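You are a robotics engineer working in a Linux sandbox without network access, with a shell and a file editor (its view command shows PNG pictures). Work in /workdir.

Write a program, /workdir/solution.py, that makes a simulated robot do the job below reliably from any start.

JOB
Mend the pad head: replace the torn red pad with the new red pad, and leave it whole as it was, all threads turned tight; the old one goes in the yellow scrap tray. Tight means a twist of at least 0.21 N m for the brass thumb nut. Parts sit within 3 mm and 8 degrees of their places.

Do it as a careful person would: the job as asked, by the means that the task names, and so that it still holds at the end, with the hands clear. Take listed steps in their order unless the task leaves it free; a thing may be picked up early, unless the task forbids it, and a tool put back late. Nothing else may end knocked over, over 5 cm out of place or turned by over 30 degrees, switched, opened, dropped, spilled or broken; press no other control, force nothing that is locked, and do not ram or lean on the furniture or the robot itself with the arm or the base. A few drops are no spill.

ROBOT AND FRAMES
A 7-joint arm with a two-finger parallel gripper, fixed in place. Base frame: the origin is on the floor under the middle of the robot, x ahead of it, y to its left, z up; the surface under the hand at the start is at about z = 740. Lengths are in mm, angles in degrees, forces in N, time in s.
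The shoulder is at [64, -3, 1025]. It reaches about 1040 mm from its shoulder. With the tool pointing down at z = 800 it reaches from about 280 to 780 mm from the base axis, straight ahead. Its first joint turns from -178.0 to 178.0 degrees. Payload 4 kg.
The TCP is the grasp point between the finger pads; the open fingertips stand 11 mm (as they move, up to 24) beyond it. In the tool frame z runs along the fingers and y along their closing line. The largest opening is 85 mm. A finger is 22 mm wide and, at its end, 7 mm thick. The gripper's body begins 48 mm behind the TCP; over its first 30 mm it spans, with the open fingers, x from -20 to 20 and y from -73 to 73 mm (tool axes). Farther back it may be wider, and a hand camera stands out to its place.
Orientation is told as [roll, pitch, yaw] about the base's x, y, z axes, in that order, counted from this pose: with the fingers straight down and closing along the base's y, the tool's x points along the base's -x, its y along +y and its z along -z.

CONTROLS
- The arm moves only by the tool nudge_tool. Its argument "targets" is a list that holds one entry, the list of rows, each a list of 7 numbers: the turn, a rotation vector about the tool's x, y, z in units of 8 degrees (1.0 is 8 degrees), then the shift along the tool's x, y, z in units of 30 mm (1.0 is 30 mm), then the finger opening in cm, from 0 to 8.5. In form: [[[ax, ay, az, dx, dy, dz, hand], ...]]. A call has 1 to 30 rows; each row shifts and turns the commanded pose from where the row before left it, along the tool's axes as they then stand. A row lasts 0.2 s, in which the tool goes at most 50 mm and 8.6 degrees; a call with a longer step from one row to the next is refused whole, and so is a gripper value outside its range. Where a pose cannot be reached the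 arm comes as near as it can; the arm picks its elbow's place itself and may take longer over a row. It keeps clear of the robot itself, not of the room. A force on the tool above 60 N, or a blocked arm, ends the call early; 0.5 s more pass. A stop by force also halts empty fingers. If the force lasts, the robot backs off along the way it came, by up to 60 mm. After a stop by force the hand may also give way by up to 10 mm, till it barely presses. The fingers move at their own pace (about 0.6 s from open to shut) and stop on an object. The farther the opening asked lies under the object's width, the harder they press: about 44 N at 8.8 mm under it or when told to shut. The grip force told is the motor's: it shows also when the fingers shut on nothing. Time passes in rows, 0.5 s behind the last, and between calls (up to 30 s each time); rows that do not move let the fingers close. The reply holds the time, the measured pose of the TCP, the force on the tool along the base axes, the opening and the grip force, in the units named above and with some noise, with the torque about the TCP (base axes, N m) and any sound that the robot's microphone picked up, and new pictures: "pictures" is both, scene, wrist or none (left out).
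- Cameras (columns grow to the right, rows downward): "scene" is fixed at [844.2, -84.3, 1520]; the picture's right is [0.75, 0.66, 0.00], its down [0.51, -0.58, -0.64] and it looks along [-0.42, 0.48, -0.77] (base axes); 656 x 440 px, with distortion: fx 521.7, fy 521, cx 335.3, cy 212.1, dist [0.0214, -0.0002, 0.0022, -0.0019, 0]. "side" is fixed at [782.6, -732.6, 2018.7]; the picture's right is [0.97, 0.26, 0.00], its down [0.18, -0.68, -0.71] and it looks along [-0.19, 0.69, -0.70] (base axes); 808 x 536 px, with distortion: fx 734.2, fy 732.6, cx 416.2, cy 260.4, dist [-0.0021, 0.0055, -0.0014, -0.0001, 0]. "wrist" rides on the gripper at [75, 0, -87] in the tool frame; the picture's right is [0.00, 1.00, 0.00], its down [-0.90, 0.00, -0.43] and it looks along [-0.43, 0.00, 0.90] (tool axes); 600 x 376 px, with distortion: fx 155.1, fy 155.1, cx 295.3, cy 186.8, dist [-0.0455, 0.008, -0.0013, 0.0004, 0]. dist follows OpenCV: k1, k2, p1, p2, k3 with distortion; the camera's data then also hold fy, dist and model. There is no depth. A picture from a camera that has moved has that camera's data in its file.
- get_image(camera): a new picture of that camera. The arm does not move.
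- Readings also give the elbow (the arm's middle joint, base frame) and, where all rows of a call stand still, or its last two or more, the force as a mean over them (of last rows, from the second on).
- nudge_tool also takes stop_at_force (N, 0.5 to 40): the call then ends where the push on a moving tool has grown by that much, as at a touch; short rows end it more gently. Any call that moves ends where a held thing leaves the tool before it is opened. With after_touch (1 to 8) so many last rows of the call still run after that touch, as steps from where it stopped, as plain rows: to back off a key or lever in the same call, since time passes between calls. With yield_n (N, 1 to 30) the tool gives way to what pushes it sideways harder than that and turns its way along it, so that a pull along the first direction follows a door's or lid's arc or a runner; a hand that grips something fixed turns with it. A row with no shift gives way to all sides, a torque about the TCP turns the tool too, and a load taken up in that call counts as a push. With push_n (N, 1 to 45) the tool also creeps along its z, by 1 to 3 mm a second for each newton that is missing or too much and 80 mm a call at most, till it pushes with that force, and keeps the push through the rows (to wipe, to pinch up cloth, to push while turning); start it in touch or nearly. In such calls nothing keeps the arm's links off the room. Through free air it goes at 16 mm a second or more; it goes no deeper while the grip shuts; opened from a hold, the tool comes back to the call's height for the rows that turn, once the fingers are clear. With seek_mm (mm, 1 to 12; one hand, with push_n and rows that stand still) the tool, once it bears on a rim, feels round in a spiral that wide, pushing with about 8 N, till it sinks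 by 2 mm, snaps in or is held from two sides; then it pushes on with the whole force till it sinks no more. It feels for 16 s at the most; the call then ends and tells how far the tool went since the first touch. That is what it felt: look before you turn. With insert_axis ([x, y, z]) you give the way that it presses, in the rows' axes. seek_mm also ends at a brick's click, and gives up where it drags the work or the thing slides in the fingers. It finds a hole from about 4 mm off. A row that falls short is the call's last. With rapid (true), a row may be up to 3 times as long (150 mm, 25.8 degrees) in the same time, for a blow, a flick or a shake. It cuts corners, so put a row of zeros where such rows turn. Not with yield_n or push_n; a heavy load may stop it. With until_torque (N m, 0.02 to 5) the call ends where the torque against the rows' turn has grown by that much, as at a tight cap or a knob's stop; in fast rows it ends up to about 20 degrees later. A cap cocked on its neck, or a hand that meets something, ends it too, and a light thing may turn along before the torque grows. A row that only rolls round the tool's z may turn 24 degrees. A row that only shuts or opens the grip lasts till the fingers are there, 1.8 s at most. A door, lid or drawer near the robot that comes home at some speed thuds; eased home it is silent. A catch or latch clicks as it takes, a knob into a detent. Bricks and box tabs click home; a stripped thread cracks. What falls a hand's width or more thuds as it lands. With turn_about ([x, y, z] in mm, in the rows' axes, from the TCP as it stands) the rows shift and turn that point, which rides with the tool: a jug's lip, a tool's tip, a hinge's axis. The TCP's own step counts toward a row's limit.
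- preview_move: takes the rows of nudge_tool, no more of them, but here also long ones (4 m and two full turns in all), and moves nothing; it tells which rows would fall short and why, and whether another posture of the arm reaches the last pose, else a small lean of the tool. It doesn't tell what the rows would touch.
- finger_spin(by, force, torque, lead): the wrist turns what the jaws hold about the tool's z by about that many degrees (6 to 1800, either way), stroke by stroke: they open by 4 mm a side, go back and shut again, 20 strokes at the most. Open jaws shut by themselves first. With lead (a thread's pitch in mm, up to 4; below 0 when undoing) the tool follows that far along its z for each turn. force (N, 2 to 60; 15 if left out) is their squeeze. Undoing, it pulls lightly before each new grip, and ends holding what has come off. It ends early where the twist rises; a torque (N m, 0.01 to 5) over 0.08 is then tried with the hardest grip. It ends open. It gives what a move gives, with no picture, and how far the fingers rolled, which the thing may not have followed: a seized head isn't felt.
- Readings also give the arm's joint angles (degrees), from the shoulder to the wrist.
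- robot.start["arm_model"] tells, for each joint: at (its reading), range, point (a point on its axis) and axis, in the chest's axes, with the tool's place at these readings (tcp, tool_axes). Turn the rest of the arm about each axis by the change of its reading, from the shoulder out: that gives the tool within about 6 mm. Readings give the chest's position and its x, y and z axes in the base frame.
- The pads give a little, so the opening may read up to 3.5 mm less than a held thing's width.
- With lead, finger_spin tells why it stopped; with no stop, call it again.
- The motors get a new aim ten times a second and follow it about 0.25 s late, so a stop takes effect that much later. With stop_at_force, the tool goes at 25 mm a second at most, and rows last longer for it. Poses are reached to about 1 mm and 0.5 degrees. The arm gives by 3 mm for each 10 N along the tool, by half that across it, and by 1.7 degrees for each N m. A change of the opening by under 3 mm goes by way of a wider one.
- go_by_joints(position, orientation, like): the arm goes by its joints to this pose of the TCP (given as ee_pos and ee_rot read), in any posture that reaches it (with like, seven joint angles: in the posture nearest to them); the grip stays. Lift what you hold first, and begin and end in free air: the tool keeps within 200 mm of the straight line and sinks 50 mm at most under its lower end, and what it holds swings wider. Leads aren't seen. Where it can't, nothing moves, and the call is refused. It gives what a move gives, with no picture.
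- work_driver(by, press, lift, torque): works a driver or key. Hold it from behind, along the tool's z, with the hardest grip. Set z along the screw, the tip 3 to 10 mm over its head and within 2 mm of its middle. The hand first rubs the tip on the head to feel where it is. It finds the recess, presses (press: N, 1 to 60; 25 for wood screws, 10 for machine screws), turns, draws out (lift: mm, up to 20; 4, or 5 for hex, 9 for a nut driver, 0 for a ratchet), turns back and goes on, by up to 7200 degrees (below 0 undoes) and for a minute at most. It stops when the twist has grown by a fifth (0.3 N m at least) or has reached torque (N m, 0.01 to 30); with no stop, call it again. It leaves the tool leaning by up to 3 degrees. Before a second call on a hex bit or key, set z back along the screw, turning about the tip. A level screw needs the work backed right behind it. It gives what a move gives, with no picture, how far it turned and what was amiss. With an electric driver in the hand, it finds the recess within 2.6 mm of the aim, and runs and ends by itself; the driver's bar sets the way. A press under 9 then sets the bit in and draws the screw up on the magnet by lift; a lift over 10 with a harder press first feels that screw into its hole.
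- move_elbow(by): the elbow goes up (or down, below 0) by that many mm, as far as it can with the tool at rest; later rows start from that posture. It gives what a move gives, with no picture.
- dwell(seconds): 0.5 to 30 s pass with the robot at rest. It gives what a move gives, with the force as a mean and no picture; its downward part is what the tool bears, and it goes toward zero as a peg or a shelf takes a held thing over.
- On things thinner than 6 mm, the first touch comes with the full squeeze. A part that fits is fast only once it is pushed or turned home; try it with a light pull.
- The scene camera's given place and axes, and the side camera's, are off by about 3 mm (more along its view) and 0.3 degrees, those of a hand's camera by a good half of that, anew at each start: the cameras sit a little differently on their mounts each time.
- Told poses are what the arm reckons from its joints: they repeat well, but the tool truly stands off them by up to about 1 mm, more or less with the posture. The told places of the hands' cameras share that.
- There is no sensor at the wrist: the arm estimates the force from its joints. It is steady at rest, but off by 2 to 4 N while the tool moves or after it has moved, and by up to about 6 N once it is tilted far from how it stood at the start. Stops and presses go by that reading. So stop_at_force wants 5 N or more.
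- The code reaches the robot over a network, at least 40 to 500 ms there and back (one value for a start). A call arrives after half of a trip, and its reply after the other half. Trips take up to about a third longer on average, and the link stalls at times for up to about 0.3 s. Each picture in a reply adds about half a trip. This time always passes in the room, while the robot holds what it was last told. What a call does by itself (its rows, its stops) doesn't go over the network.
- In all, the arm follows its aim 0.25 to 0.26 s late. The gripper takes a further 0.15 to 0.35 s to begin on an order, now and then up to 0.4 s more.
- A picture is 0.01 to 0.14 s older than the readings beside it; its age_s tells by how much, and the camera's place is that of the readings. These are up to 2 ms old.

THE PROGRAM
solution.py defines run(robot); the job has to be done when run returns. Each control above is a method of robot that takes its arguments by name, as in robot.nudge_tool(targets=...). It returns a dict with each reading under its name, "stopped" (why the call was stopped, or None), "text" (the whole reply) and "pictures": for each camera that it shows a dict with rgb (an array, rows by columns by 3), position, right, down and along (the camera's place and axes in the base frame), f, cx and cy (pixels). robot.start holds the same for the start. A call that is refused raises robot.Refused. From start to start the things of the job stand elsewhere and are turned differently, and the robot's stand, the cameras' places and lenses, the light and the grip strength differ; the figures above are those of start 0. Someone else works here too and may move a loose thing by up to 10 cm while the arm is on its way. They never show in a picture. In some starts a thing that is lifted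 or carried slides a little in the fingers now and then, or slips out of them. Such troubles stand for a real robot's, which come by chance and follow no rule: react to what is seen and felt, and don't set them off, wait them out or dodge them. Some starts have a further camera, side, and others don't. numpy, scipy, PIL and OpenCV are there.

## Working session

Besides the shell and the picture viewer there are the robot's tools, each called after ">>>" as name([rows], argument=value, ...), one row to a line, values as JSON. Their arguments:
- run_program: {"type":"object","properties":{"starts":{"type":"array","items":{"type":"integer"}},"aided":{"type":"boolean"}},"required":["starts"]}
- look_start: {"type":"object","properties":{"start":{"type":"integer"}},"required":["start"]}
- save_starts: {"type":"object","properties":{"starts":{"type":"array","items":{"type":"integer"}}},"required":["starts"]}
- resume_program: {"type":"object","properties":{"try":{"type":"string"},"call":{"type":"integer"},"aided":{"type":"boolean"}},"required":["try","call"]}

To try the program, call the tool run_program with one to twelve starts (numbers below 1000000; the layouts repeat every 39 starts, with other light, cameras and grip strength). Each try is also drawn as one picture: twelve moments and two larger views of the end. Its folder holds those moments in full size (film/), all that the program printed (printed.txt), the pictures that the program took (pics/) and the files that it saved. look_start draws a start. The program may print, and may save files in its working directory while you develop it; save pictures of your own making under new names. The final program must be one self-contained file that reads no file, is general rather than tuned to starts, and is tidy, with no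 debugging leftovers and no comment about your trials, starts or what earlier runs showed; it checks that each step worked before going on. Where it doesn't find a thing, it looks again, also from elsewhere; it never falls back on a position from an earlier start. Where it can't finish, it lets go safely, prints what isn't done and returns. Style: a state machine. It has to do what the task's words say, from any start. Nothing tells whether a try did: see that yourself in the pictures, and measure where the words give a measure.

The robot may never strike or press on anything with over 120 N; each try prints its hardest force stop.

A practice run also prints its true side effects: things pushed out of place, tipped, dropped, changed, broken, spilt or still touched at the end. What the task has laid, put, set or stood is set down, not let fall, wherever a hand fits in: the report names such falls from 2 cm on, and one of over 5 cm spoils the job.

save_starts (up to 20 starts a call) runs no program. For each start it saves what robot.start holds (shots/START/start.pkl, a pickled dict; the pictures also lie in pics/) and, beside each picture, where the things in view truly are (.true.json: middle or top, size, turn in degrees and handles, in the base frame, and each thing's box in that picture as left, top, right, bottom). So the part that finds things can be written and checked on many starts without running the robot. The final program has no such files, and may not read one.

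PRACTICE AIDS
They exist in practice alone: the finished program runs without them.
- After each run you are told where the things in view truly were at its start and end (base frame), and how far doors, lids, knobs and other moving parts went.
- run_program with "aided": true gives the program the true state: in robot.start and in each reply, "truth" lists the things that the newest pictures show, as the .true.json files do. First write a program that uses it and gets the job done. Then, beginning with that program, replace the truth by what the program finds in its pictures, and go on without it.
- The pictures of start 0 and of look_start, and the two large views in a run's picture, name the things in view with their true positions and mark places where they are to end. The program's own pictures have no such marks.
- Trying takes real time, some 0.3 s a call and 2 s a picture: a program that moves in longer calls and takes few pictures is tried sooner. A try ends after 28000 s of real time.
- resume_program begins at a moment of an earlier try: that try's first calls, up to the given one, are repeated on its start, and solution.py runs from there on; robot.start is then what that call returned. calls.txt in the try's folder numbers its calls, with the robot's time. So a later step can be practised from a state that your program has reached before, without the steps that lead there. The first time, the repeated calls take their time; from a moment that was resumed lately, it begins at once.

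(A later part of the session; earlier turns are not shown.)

View /workdir/pics/m_scene_0.jpg

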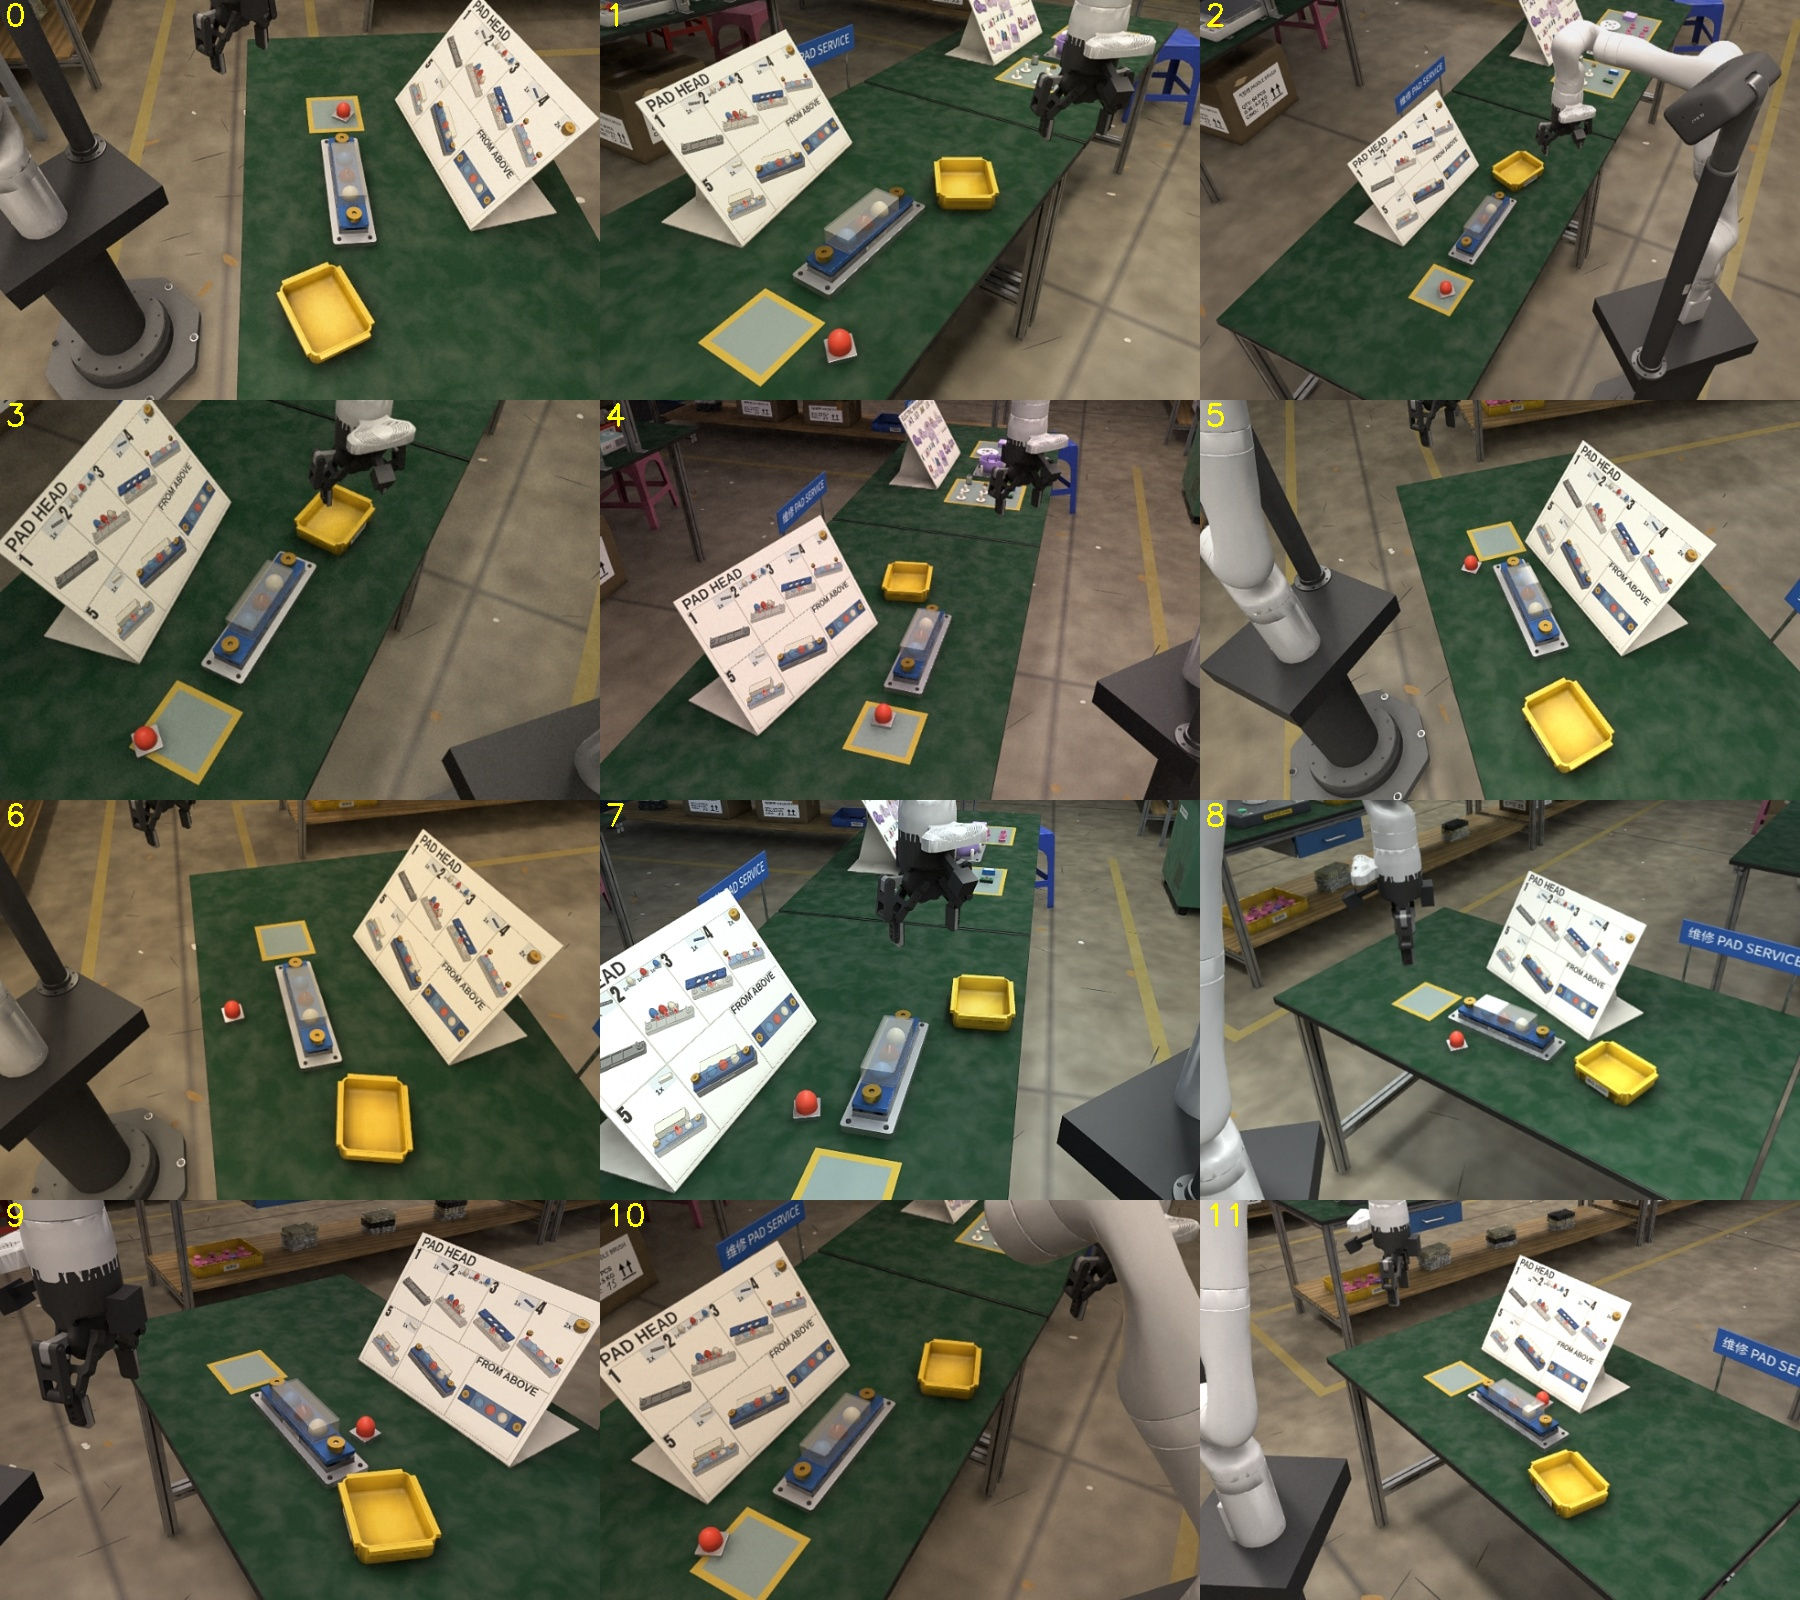

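```bash
cd /workdir; python3 - <<'E'
import pickle, cv2, numpy as np
def L(i,c): return pickle.load(open(f'/workdir/shots/{i}/start.pkl','rb'))['pictures'][c]['rgb'][:,:,::-1]
a=L(9,'scene'); print(a.shape)
b=L(7,'scene'); print(b.shape)
A=cv2.resize(a[20:330,380:656],None,fx=3.2,fy=3.2,interpolation=cv2.INTER_CUBIC)
B=cv2.resize(b[100:410,0:400],None,fx=3.2,fy=3.2,interpolation=cv2.INTER_CUBIC)
cv2.imwrite('pics/z.png',np.hstack([A,B]))
for i in range(39):
    s=pickle.load(open(f'/workdir/shots/{i}/start.pkl','rb'))
    print(i,[(c,p['rgb'].shape[:2],p['f']) for c,p in s['pictures'].items()], s['chest position'], s['arm_model']['point'][1])
E
```

```text
(440, 656, 3)
(440, 656, 3)
0 [('scene', (440, 656), 521.7), ('wrist', (376, 600), 155.1), ('side', (536, 808), 734.2)] [0.1, -0.0, 1024.9] [64.2, -3.3, 0.0]
1 [('scene', (440, 656), 547.4), ('wrist', (376, 600), 155.1), ('side', (536, 808), 658.1)] [-0.0, -0.0, 1024.9] [57.9, -5.0, 0.0]
2 [('scene', (440, 656), 604.8), ('wrist', (376, 600), 155.1), ('side', (536, 808), 608.4)] [0.0, -0.1, 1024.9] [62.0, -5.0, 0.0]
3 [('scene', (440, 656), 574.7), ('wrist', (376, 600), 155.1), ('side', (536, 808), 734.2)] [0.1, -0.0, 1024.8] [61.3, -5.2, 0.0]
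4 [('scene', (440, 656), 604.8), ('wrist', (376, 600), 155.1), ('side', (536, 808), 734.2)] [0.2, 0.0, 1024.8] [63.3, -4.2, 0.0]
5 [('scene', (440, 656), 465.6), ('wrist', (376, 600), 155.1), ('side', (536, 808), 734.2)] [-0.1, 0.1, 1024.7] [65.0, -1.9, 0.0]
6 [('scene', (440, 656), 504.4), ('wrist', (376, 600), 155.1), ('side', (536, 808), 734.2)] [0.1, 0.0, 1024.8] [65.3, -0.7, 0.0]
7 [('scene', (440, 656), 604.8), ('wrist', (376, 600), 155.1), ('side', (536, 808), 734.2)] [0.1, -0.1, 1024.6] [64.0, -3.6, 0.0]
8 [('scene', (440, 656), 604.8), ('wrist', (376, 600), 155.1), ('side', (536, 808), 728.6)] [-0.0, 0.1, 1024.9] [63.0, -4.4, 0.0]
9 [('scene', (440, 656), 604.8), ('wrist', (376, 600), 155.1), ('side', (536, 808), 734.2)] [0.0, -0.1, 1024.9] [57.1, -4.5, 0.0]
10 [('scene', (440, 656), 574.4), ('wrist', (376, 600), 155.1), ('side', (536, 808), 638.4)] [-0.1, -0.0, 1024.8] [56.6, 4.2, 0.0]
11 [('scene', (440, 656), 604.8), ('wrist', (376, 600), 155.1), ('side', (536, 808), 734.2)] [-0.0, -0.0, 1024.9] [64.7, -2.7, 0.0]
12 [('scene', (440, 656), 604.8), ('wrist', (376, 600), 155.1), ('side', (536, 808), 734.2)] [-0.3, 0.1, 1024.8] [65.1, -1.6, 0.0]
13 [('scene', (440, 656), 587.5), ('wrist', (376, 600), 155.1), ('side', (536, 808), 734.2)] [0.1, 0.1, 1024.9] [59.5, -5.4, 0.0]
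14 [('scene', (440, 656), 604.8), ('wrist', (376, 600), 155.1), ('side', (536, 808), 734.2)] [0.0, 0.1, 1024.9] [65.1, -1.7, 0.0]
15 [('scene', (440, 656), 558.5), ('wrist', (376, 600), 155.1), ('side', (536, 808), 734.2)] [-0.1, -0.1, 1024.7] [64.6, -2.8, 0.0]
16 [('scene', (440, 656), 593.3), ('wrist', (376, 600), 155.1), ('side', (536, 808), 734.2)] [0.2, 0.2, 1024.8] [64.1, -3.5, 0.0]
17 [('scene', (440, 656), 604.8), ('wrist', (376, 600), 155.1), ('side', (536, 808), 707.0)] [-0.1, -0.0, 1024.8] [56.5, -4.1, 0.0]
18 [('scene', (440, 656), 604.8), ('wrist', (376, 600), 155.1), ('side', (536, 808), 734.2)] [0.1, -0.2, 1024.8] [64.5, -3.0, 0.0]
19 [('scene', (440, 656), 604.8), ('wrist', (376, 600), 155.1), ('side', (536, 808), 734.2)] [-0.1, 0.0, 1024.7] [65.1, -1.6, 0.0]
20 [('scene', (440, 656), 604.8), ('wrist', (376, 600), 155.1), ('side', (536, 808), 734.2)] [0.1, -0.2, 1024.8] [62.0, -5.0, 0.0]
21 [('scene', (440, 656), 604.8), ('wrist', (376, 600), 155.1), ('side', (536, 808), 734.2)] [0.0, -0.0, 1024.8] [56.6, -4.1, 0.0]
22 [('scene', (440, 656), 604.8), ('wrist', (376, 600), 155.1), ('side', (536, 808), 633.8)] [-0.1, -0.0, 1024.8] [64.3, -3.2, 0.0]
23 [('scene', (440, 656), 604.8), ('wrist', (376, 600), 155.1), ('side', (536, 808), 617.1)] [-0.1, -0.1, 1024.8] [57.1, -4.5, 0.0]
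24 [('scene', (440, 656), 604.8), ('wrist', (376, 600), 155.1), ('side', (536, 808), 734.2)] [-0.1, -0.1, 1025.1] [62.9, -4.5, 0.0]
25 [('scene', (440, 656), 475.0), ('wrist', (376, 600), 155.1), ('side', (536, 808), 734.2)] [0.0, 0.1, 1024.8] [65.3, -0.7, 0.0]
26 [('scene', (440, 656), 592.4), ('wrist', (376, 600), 155.1), ('side', (536, 808), 734.2)] [-0.1, 0.1, 1024.6] [59.6, -5.4, 0.0]
27 [('scene', (440, 656), 533.7), ('wrist', (376, 600), 155.1), ('side', (536, 808), 734.2)] [0.1, -0.0, 1024.8] [65.4, 0.2, 0.0]
28 [('scene', (440, 656), 604.8), ('wrist', (376, 600), 155.1), ('side', (536, 808), 734.2)] [0.1, -0.1, 1024.5] [64.5, -3.0, 0.0]
29 [('scene', (440, 656), 426.4), ('wrist', (376, 600), 155.1), ('side', (536, 808), 691.3)] [-0.2, -0.0, 1024.9] [64.6, -2.8, 0.0]
30 [('scene', (440, 656), 604.8), ('wrist', (376, 600), 155.1), ('side', (536, 808), 734.2)] [-0.1, -0.2, 1024.9] [62.0, -5.0, 0.0]
31 [('scene', (440, 656), 551.9), ('wrist', (376, 600), 155.1), ('side', (536, 808), 734.2)] [0.2, -0.3, 1024.8] [65.2, -1.4, 0.0]
32 [('scene', (440, 656), 562.4), ('wrist', (376, 600), 155.1), ('side', (536, 808), 734.2)] [0.2, 0.1, 1024.8] [64.6, -2.9, 0.0]
33 [('scene', (440, 656), 604.8), ('wrist', (376, 600), 155.1), ('side', (536, 808), 734.2)] [0.1, 0.1, 1024.8] [64.0, -3.6, 0.0]
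34 [('scene', (440, 656), 549.3), ('wrist', (376, 600), 155.1), ('side', (536, 808), 734.2)] [-0.1, 0.2, 1024.8] [64.9, -2.3, 0.0]
35 [('scene', (440, 656), 541.1), ('wrist', (376, 600), 155.1), ('side', (536, 808), 734.2)] [-0.0, -0.2, 1024.7] [62.9, -4.6, 0.0]
36 [('scene', (440, 656), 604.8), ('wrist', (376, 600), 155.1), ('side', (536, 808), 734.2)] [-0.0, 0.1, 1024.9] [63.1, -4.4, 0.0]
37 [('scene', (440, 656), 604.8), ('wrist', (376, 600), 155.1), ('side', (536, 808), 679.6)] [0.1, 0.3, 1024.9] [57.4, -4.7, 0.0]
38 [('scene', (440, 656), 551.9), ('wrist', (376, 600), 155.1), ('side', (536, 808), 734.2)] [0.1, -0.1, 1024.8] [65.4, 0.5, 0.0]
```

View /workdir/pics/z.png

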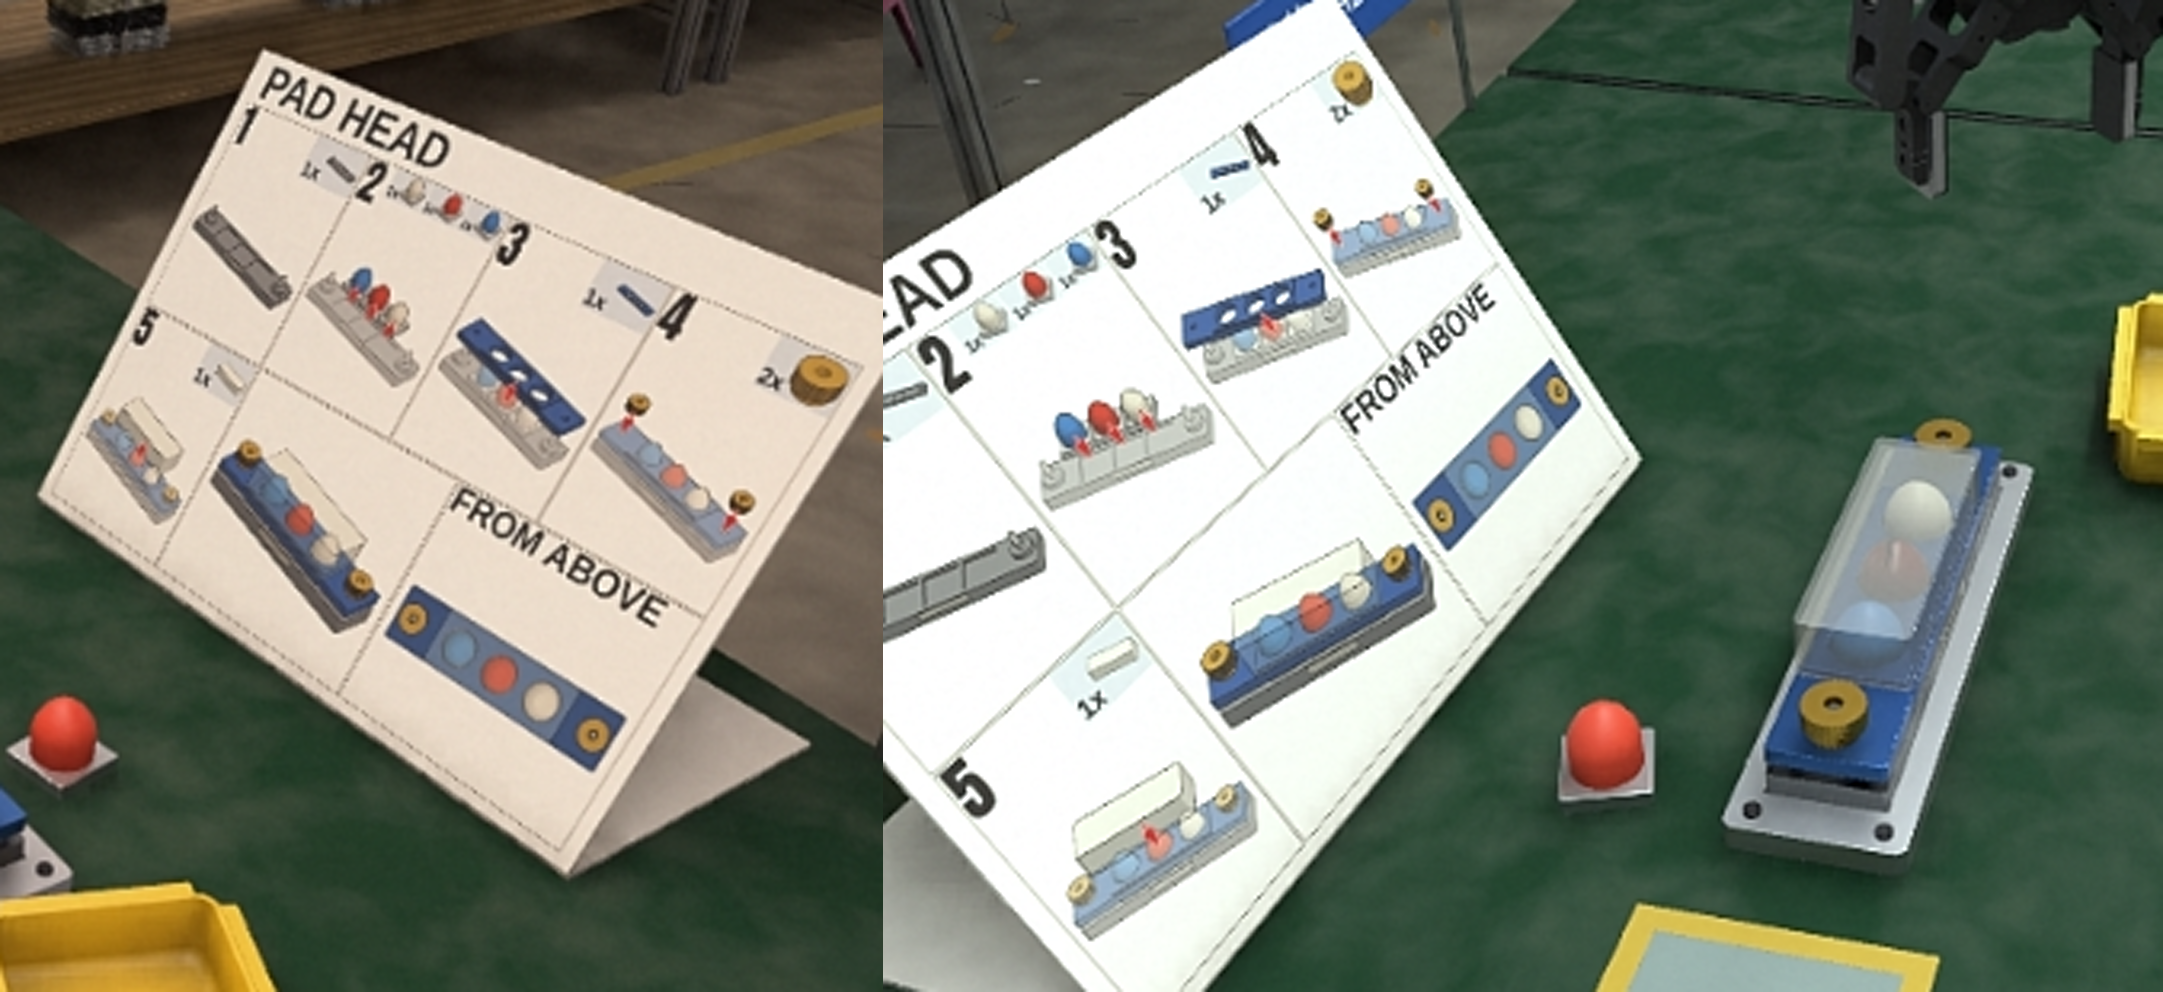

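```bash
cd /workdir; mkdir -p dev; cat > dev/base.py <<'E'
import numpy as np, pickle, json, cv2
from scipy.spatial.transform import Rotation as Rot
R0=np.diag([-1.,1,-1])
def rz(a): return Rot.from_euler('z',a,degrees=True).as_matrix()
def down(yaw): return rz(yaw)@R0
class Arm:
    def __init__(s,robot):
        s.r=robot; s.note(robot.start); s.p,s.R=s.mp.copy(),s.mR.copy(); s.w=min(85,robot.start['width']); s.n=0
        if robot.start['grip_force']>1: s.w=max(0,robot.start['width']-robot.start['grip_force']/5)
    def note(s,rep,tag=''):
        s.last=rep; s.mp=np.array(rep['ee_pos']); s.mR=Rot.from_euler('xyz',rep['ee_rot'],degrees=True).as_matrix()@R0
        print(tag,'t',rep['time_s'],'p',rep['ee_pos'],'r',rep['ee_rot'],'F',rep['ft_force'],'T',rep['wrist_torque'],'w',rep['width'],'g',rep['grip_force'],'j7',rep['joint angles'][6],'stop',rep['stopped'])
        ex=[l for l in rep['text'].split('\n') if l.split(':')[0] not in ('time_s','ee_pos','ee_rot','ft_force','wrist_torque','width','grip_force','joint angles','elbow','chest position','chest axes')]
        if ex: print('      ',' | '.join(ex)[:600])
        return rep
    def sync(s): s.p,s.R=s.mp.copy(),s.mR.copy()
    def rows(s,p,R,w,step=40,ang=8):
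        rv=Rot.from_matrix(s.R.T@R).as_rotvec(degrees=True)
        n=int(max(1,np.ceil(np.linalg.norm(p-s.p)/step),np.ceil(np.linalg.norm(rv)/ang)))
        out=[];Rc=s.R.copy()
        for i in range(n):
            out.append([*(rv/n/8),*(Rc.T@(p-s.p)/n/30),w/10]); Rc=Rc@Rot.from_rotvec(rv/n,degrees=True).as_matrix()
        return [[float(x) for x in r] for r in out]
    def go(s,p=None,R=None,w=None,step=40,still=0,tag='go',**kw):
        p=s.p if p is None else np.array(p,float); R=s.R if R is None else R; w=s.w if w is None else w
        rows=s.rows(p,R,w,step)+[[0,0,0,0,0,0,w/10]]*still
        for k in range(0,len(rows),30):
            rep=s.note(s.r.nudge_tool(targets=[rows[k:k+30]],**kw),f'{tag} {np.round(p,1)}')
            if rep['stopped']: break
        s.p,s.R,s.w=p,R,w
        if rep['stopped']: s.sync()
        return rep
    def snap(s,name,cam='wrist'):
        rep=s.r.get_image(camera=cam); pic=dict(rep['pictures'][cam]); pic['tcp']=s.mp; pic['R']=s.mR; pic['truth']=rep.get('truth'); pic['width']=s.last['width']
        pickle.dump(pic,open(f'{name}.pkl','wb')); return rep
def truth(rep,name): return [t for t in rep['truth'] if t['name']==name]
E
cat > dev/e1.py <<'E'
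def run(robot):
    a=Arm(robot)
    print(robot.start['truth'])
    C=np.array([467,467,0.]); u=np.array([.7071,-.7071,0]); v=np.array([.7071,.7071,0]); Z=np.array([0,0,1.])
    a.go(C+900*Z,down(-45)); r=a.snap('a0'); print(r.keys(), r['text'])
    a.go(still=3)
    a.go(C+840*Z+30*u,down(-45)); a.snap('a1')
    a.go(C+830*Z-90*u,down(-45)); a.snap('a2')
    a.go(C+830*Z+130*u,down(-45)); a.snap('a3')
    a.go(C+830*Z+105*u,down(30)); a.snap('a4')
    a.go(C+830*Z-70*v,down(35))
    a.go(C+770*Z-70*v,down(35)); a.snap('a5')
    a.go(C+770*Z-70*v-100*u,down(35)); a.snap('a6')
    a.go(C+850*Z-70*v-100*u,down(35))
    a.go([312,651,820],down(9)); a.snap('a7')
    a.go([312,651,770],down(9)); a.snap('a8')
    a.go([312,651,900],down(9))
    a.go(w=0,still=3); a.snap('a9')
    a.go(w=30,still=3); a.snap('a10')
    a.go(w=56,still=3); a.snap('a11')
    a.go(C+900*Z,down(-225),w=85); a.snap('a12')
    a.go([620,212,850],down(-23)); a.snap('a13')
E
cat dev/base.py dev/e1.py > solution.py
```

```text
(no output)
```

>>> run_program(starts=[0], aided=true)

```text
start 0: the program ran to its end; ended at 41 s after 32 calls; force stops 0; side effects: none; picture: runs/003_start0/film.png
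truly, at the start (base frame, mm): blue printing pad middle [433.0, 501.0, 783.0], turned -45.0 degrees; new red pad middle [312.0, 651.0, 761.0], turned -171.0 degrees; white printing pad middle [500.0, 433.0, 783.0], turned -45.0 degrees; clamp plate middle [467.0, 467.0, 777.0], turned -45.0 degrees; dust cover middle [467.0, 467.0, 796.0], turned -45.0 degrees; brass thumb nut middle [392.0, 541.0, 788.0], turned -45.0 degrees; brass thumb nut middle [541.0, 393.0, 788.0], turned -45.0 degrees; torn red pad middle [467.0, 467.0, 783.0], turned -45.0 degrees; yellow scrap tray top [620.0, 212.0, 744.0], turned -23.0 degrees; pad head middle [467.0, 467.0, 771.0], turned -45.0 degrees
truly, at the end (base frame, mm): blue printing pad middle [433.0, 501.0, 783.0], turned -45.0 degrees; new red pad middle [312.0, 651.0, 761.0], turned -171.0 degrees; white printing pad middle [500.0, 433.0, 783.0], turned -45.0 degrees; clamp plate middle [467.0, 467.0, 777.0], turned -45.0 degrees; dust cover middle [467.0, 467.0, 796.0], turned -45.0 degrees; brass thumb nut middle [392.0, 541.0, 788.0], turned -45.0 degrees; brass thumb nut middle [541.0, 393.0, 788.0], turned -45.0 degrees; torn red pad middle [467.0, 467.0, 783.0], turned -45.0 degrees; yellow scrap tray top [620.0, 212.0, 744.0], turned -23.0 degrees; pad head middle [467.0, 467.0, 771.0], turned -45.0 degrees; scrap tray middle [620.0, 212.0, 760.0], turned -23.0 degrees
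0.0] r [0.0, -0.1, 34.8] F [0.9, -1.7, 0.6] T [0.15, 0.19, 0.03] w 85.3 g 0.0 j7 158.7 stop None
       joints allow a turn about the tool's z of: [360.0, -50.0]
go [346.8 488.2 770. ] t 17.2 p [347.6, 487.3, 770.3] r [-0.3, -0.1, 34.7] F [-0.3, 0.7, 0.1] T [-0.16, 0.02, 0.01] w 85.3 g 0.1 j7 148.5 stop None
       joints allow a turn about the tool's z of: [360.0, -60.0]
go [346.8 488.2 850. ] t 18.7 p [346.6, 487.2, 849.8] r [0.0, -0.1, 34.8] F [-0.5, -0.3, -1.6] T [0.01, 0.03, 0.04] w 85.3 g 0.0 j7 150.1 stop None
       joints allow a turn about the tool's z of: [360.0, -50.0]
go [312. 651. 820.] t 20.6 p [312.1, 650.4, 819.5] r [-0.4, 0.0, 9.0] F [-0.9, -0.8, 0.1] T [0.09, -0.11, 0.09] w 85.3 g 0.1 j7 119.2 stop None
       joints allow a turn about the tool's z of: [310.0, -60.0]
go [312. 651. 770.] t 22.1 p [312.4, 650.4, 770.5] r [-0.2, 0.0, 9.0] F [0.2, -0.3, 1.3] T [0.01, 0.16, 0.08] w 85.3 g 0.0 j7 119.1 stop None
       joints allow a turn about the tool's z of: [310.0, -60.0]
go [312. 651. 900.] t 24.0 p [311.7, 650.5, 900.8] r [-0.2, -0.1, 9.0] F [-0.6, 0.5, 0.8] T [0.02, -0.05, -0.02] w 85.3 g 0.0 j7 119.8 stop None
       joints allow a turn about the tool's z of: [300.0, -60.0]
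go [312. 651. 900.] t 26.6 p [312.1, 650.2, 900.3] r [-0.2, 0.0, 9.0] F [-0.4, 0.3, 0.1] T [0.03, -0.01, -0.05] w 0.0 g 35.1 j7 119.8 stop None
       mean force: [-0.71, 0.11, 0.37] | joints allow a turn about the tool's z of: [300.0, -60.0]
go [312. 651. 900.] t 28.8 p [312.1, 650.2, 900.3] r [-0.2, 0.0, 9.0] F [-0.7, 0.1, 0.0] T [0.06, -0.06, -0.04] w 29.9 g 0.0 j7 119.8 stop None
       mean force: [-0.64, 0.17, 0.01] | joints allow a turn about the tool's z of: [300.0, -60.0]
go [312. 651. 900.] t 31.3 p [312.1, 650.2, 900.3] r [-0.2, 0.0, 9.0] F [-0.4, 0.1, 0.4] T [0.06, 0.0, -0.06] w 56.0 g 0.0 j7 119.8 stop None
       mean force: [-0.68, 0.06, 0.24] | joints allow a turn about the tool's z of: [300.0, -60.0]
go [467. 467. 900.] t 35.4 p [402.6, 542.6, 900.3] r [-0.2, 0.0, 82.1] F [0.2, -0.7, 0.0] T [0.1, 0.19, -0.01] w 84.7 g 0.0 j7 174.9 stop None
       out of reach, approached as far as the arm can: row 10 (row 10: joint 7 at its end (1 is at the shoulder); short by 10.0 mm and 6.0 degrees) | joints allow a turn about the tool's z of: [360.0, 0.0]
go [620. 212. 850.] t 40.4 p [292.3, 266.0, 850.3] r [0.2, 0.2, -75.9] F [0.3, -0.1, 0.2] T [-0.04, 0.12, -0.09] w 84.7 g 0.0 j7 -7.8 stop None
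       joints allow a turn about the tool's z of: [300.0, -200.0]
```

```bash
cd /workdir; ls runs/003_start0 runs/003_start0/*/ | head -80; head -c 5000 runs/003_start0/printed.txt | tail -c 3300; cat > dev/mont.py <<'E'
import sys,pickle,cv2,numpy as np
# usage: mont.py out scale cols x0 x1 y0 y1 files...
out,sc,cols=sys.argv[1],float(sys.argv[2]),int(sys.argv[3]); x0,x1,y0,y1=map(int,sys.argv[4:8])
ims=[]
for f in sys.argv[8:]:
    im=pickle.load(open(f,'rb'))['rgb'][:,:,::-1] if f.endswith('pkl') else cv2.imread(f)
    im=cv2.resize(im[y0:y1,x0:x1],None,fx=sc,fy=sc,interpolation=cv2.INTER_CUBIC).copy()
    cv2.putText(im,f.split('/')[-1][:-4],(5,20),0,.6,(0,255,255),2); ims.append(im)
while len(ims)%cols: ims.append(ims[0]*0)
cv2.imwrite(out,np.vstack([np.hstack(ims[k:k+cols]) for k in range(0,len(ims),cols)]))
E
cd runs/003_start0; python3 ../../dev/mont.py ../../pics/z.jpg 2 2 100 500 0 300 a0.pkl a1.pkl a2.pkl a3.pkl a5.pkl a6.pkl
```

```text
runs/003_start0:
a0.pkl
a1.pkl
a10.pkl
a11.pkl
a12.pkl
a13.pkl
a2.pkl
a3.pkl
a4.pkl
a5.pkl
a6.pkl
a7.pkl
a8.pkl
a9.pkl
calls.txt
film
film.png
pics
printed.txt
solution.py

runs/003_start0/film/:
00_0s.png
01_5s.png
02_5s.png
03_13s.png
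04_19s.png
05_24s.png
06_24s.png
07_29s.png
08_35s.png
09_40s.png
10_40s.png
11_41s.png

runs/003_start0/pics/:
000_scene.json
000_scene.png
000_side.json
000_side.png
000_wrist.json
000_wrist.png
002_wrist.json
002_wrist.png
006_wrist.json
006_wrist.png
008_wrist.json
008_wrist.png
010_wrist.json
010_wrist.png
013_wrist.json
013_wrist.png
016_wrist.json
016_wrist.png
018_wrist.json
018_wrist.png
022_wrist.json
022_wrist.png
024_wrist.json
024_wrist.png
028_wrist.json
028_wrist.png
030_wrist.json
030_wrist.png
033_wrist.json
033_wrist.png
036_wrist.json
036_wrist.png
039_wrist.json
039_wrist.png
[290.0, -100.0]
dict_keys(['stopped', 'text', 'taken', 'truth', 'pictures']) taken
go [467. 467. 900.] t 4.1 p [467.1, 466.8, 900.1] r [0.2, -0.2, -45.0] F [-0.2, -0.3, 0.3] T [0.03, 0.04, -0.02] w 85.3 g 0.1 j7 90.7 stop None
       mean force: [-0.19, -0.27, 0.43] | joints allow a turn about the tool's z of: [290.0, -100.0]
go [488.2 445.8 840. ] t 5.2 p [487.6, 446.0, 841.3] r [0.2, -0.1, -45.0] F [-0.5, -0.7, 1.4] T [0.05, -0.07, -0.09] w 85.3 g 0.6 j7 93.6 stop None
       joints allow a turn about the tool's z of: [300.0, -110.0]
go [403.4 530.6 830. ] t 7.1 p [402.9, 530.5, 830.5] r [0.1, -0.4, -45.1] F [0.1, -1.3, -0.8] T [0.18, 0.02, 0.06] w 85.3 g 0.0 j7 82.8 stop None
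       joints allow a turn about the tool's z of: [280.0, -120.0]
go [558.9 375.1 830. ] t 9.4 p [559.6, 374.6, 830.9] r [0.1, 0.1, -45.0] F [-1.7, 0.1, 1.2] T [-0.16, -0.2, -0.08] w 85.3 g 0.0 j7 103.1 stop None
       joints allow a turn about the tool's z of: [300.0, -100.0]
go [541.2 392.8 830. ] t 12.5 p [541.9, 392.5, 830.3] r [0.2, 0.0, 30.3] F [-1.3, -1.0, 0.6] T [0.05, -0.22, -0.04] w 85.3 g 0.0 j7 166.6 stop None
       joints allow a turn about the tool's z of: [360.0, -30.0]
go [417.5 417.5 830. ] t 14.4 p [417.9, 417.1, 830.6] r [-0.2, -0.3, 34.8] F [-2.0, -1.7, 0.1] T [0.3, -0.25, 0.1] w 85.3 g 0.1 j7 158.9 stop None
       joints allow a turn about the tool's z of: [360.0, -50.0]
go [417.5 417.5 770. ] t 15.5 p [418.0, 417.4, 770.0] r [0.0, -0.1, 34.8] F [0.9, -1.7, 0.6] T [0.15, 0.19, 0.03] w 85.3 g 0.0 j7 158.7 stop None
       joints allow a turn about the tool's z of: [360.0, -50.0]
go [346.8 488.2 770. ] t 17.2 p [347.6, 487.3, 770.3] r [-0.3, -0.1, 34.7] F [-0.3, 0.7, 0.1] T [-0.16, 0.02, 0.01] w 85.3 g 0.1 j7 148.5 stop None
       joints allow a turn about the tool's z of: [360.0, -60.0]
go [346.8 488.2 850. ] t 18.7 p [346.6, 487.2, 849.8] r [0.0, -0.1, 34.8] F [-0.5, -0.3, -1.6] T [0.01, 0.03, 0.04] w 85.3 g 0.0 j7 150.1 stop None
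       joints allow a turn about the tool's z of: [360.0, -50.0]
go [312. 651. 820.] t 20.6 p [312.1, 650.4, 819.5] r [-0.4, 0.0, 9.0] F [-0.9, -0.8, 0.1] T [0.09, -0.11, 0.09] w 85.3 g 0.1 j7 119.2 stop None
       joints allow a turn about the tool's z of: [310.0, -60.0]
go [312. 651. 770.] t 22.1 p [312.4, 650.4, 770.5] r [-0.2, 0.0, 9.0] F [0.2, -0.3, 1.3] T [0.01, 0.16, 0.08] w 85.3 g 0.0 j7 119.1 stop None
       joints allow a turn about the tool's z of: [310.0, -60.0]
go [312. 651. 900.] t 24.0 p [311.7, 650.5, 900.8] r [-0.2, -0.1, 9.0] F [-0.6, 0.5, 0.8] T [0.02, -0.05, -0.02] w 85.3 g 0.0 j7 119.8 stop None
       joints allow a turn about the tool's z of: [300.0, -60.0]
go [312. 651. 900.] t 26.6 p [312.1, 650.2, 900.3] r [-0.2, 0.0, 9.0] F [-0.4, 0.3, 0.1] T [0.03, -0.01, -0.05] w 0.0 g 35.1 j7 119.8 stop None
       mean force: [-0.71, 0.11, 0.37] | joints allow a turn about the tool's z of: [300.0, -60.0]
go [312. 651. 900.] t 28.8 p [312.1, 650.2, 900.3] r [-0.2, 0.0, 9.0] F [-0.7, 0.1, 0.0] T [0.06, -0.06, -0.04] w 29.9 g 0.0 j7 119.8 stop None
       mean force: [-0.64, 0.17, 0.01] | joints allow a turn about the tool's z of: [300.0, -60.0]
go [312. 651. 900.] t 31.3 p [312.1, 650.2, 900.3] r [-0.2, 0.0, 9.0] F [-0.4, 0.1, 0.4] T [0.06, 0.0, -0.06] w 56.0 g 0.0 j7 119.8 stop None
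       mean force
```

View /workdir/pics/z.jpg

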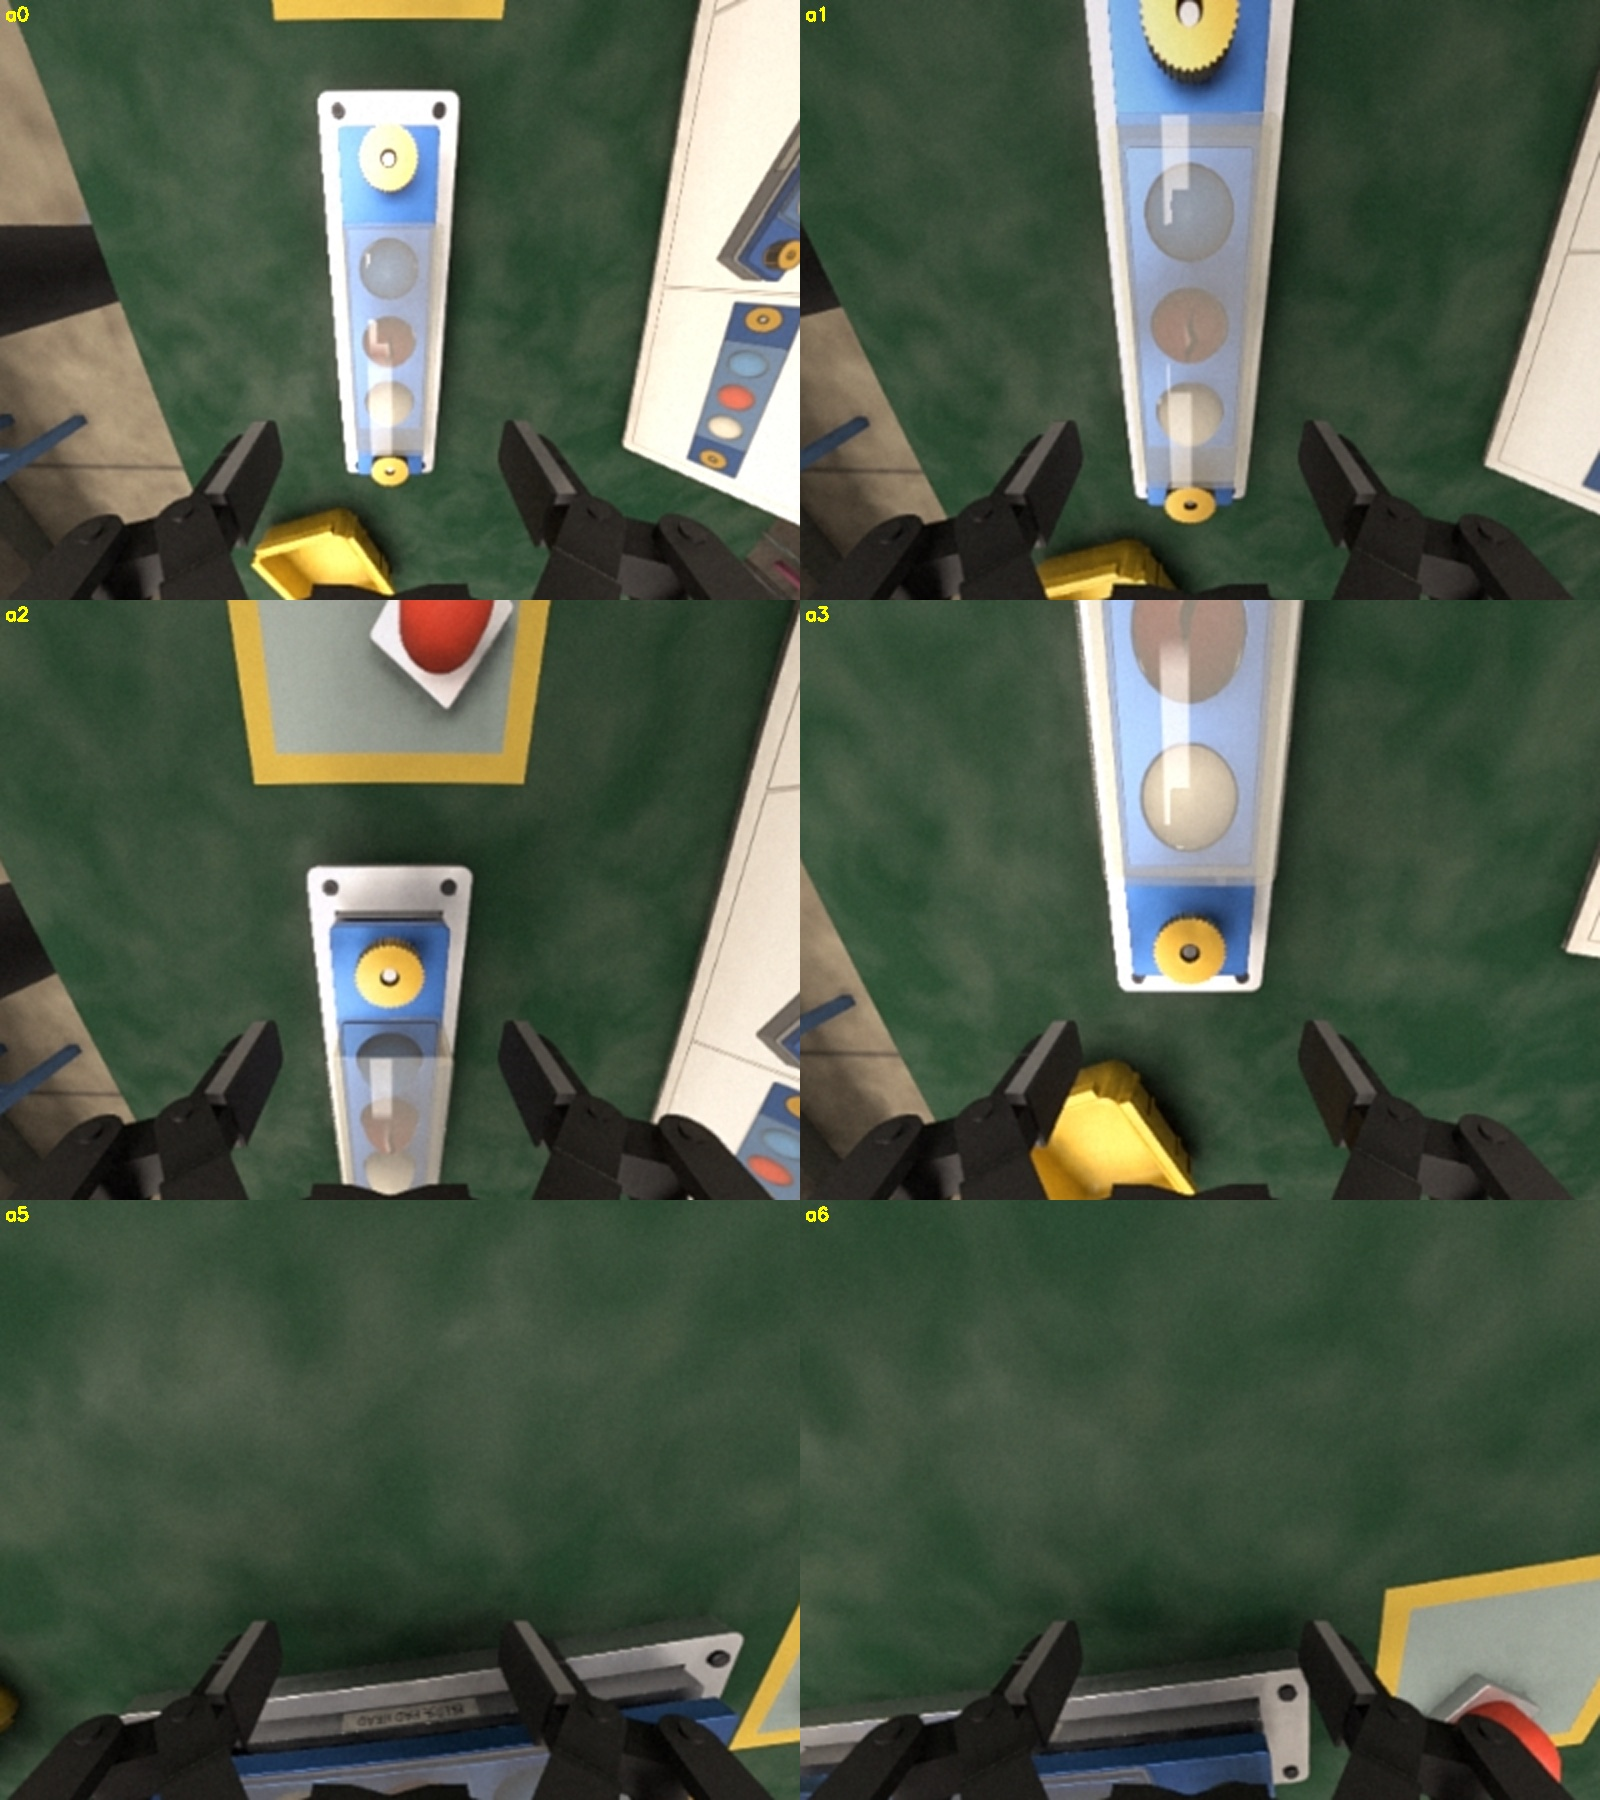

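```bash
cd /workdir/runs/003_start0; python3 ../../dev/mont.py ../../pics/z.jpg 1.6 3 120 480 20 320 a7.pkl a8.pkl a9.pkl a10.pkl a11.pkl a4.pkl; cat calls.txt | head -8; python3 - <<'E'
import pickle,numpy as np
for n in ['a0','a1','a2','a3','a4','a9','a10']:
    p=pickle.load(open(n+'.pkl','rb'))
    R=p['R']; print(n,R.T@(p['position']-p['tcp']), R.T@p['along'],R.T@p['right'],p['age_s'])
print(p['truth'][-3:])
E
```

```text
1 2.2 s nudge_tool
2 2.4 s get_image
3 4.1 s nudge_tool
4 5.2 s nudge_tool
5 5.4 s get_image
6 7.1 s nudge_tool
7 7.3 s get_image
8 9.4 s nudge_tool
a0 [ 75.91649916  -1.24461001 -87.56783714] [-0.43135802  0.00284138  0.90211755] [ 0.00305447  0.99999023 -0.00166537] 0.041
a1 [ 75.15578659  -0.61683353 -86.63398443] [-4.32520000e-01  1.76362980e-04  9.01562371e-01] [7.01346121e-04 9.99995841e-01 1.89408945e-04] 0.037
a2 [ 75.96521696  -0.89924689 -88.03418181] [-0.42828259  0.00299976  0.90361858] [ 0.0021409   0.99999381 -0.00236973] 0.048
a3 [ 75.95305146  -1.12170143 -86.56965843] [-4.32767868e-01 -1.59282488e-04  9.01547146e-01] [4.26706882e-04 9.99991329e-01 3.46056372e-04] 0.048
a4 [ 75.87581656   0.28359284 -87.39954254] [-4.30034243e-01 -7.93073389e-04  9.02702731e-01] [-2.60951208e-05  9.99992888e-01  8.90632016e-04] 0.034
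a9 [ 75.95874728   0.18349533 -87.401173  ] [-4.32331697e-01 -6.30548889e-04  9.01707695e-01] [7.69929468e-04 1.00004212e+00 1.00920771e-03] 0.022
a10 [ 75.95874728   0.18349533 -87.401173  ] [-4.32331697e-01 -6.30548889e-04  9.01707695e-01] [7.69929468e-04 1.00004247e+00 1.10920710e-03] 0.022
[{'name': 'yellow scrap tray', 'top': [620.0, 212.0, 744.0], 'size': [124.0, 94.0], 'yaw': -23.0}, {'name': 'pad head', 'centre': [467.0, 467.0, 771.0], 'size': [246.0, 56.0, 44.0], 'yaw': -45.0, 'tilt': 0, 'foot_top_z': [749.0, 793.0]}, {'name': 'leaflet', 'centre': [601.0, 743.0, 873.0], 'size': [420.0, 193.0, 265.0], 'yaw': -35.0, 'tilt': 0, 'foot_top_z': [740.0, 1005.0]}]
```

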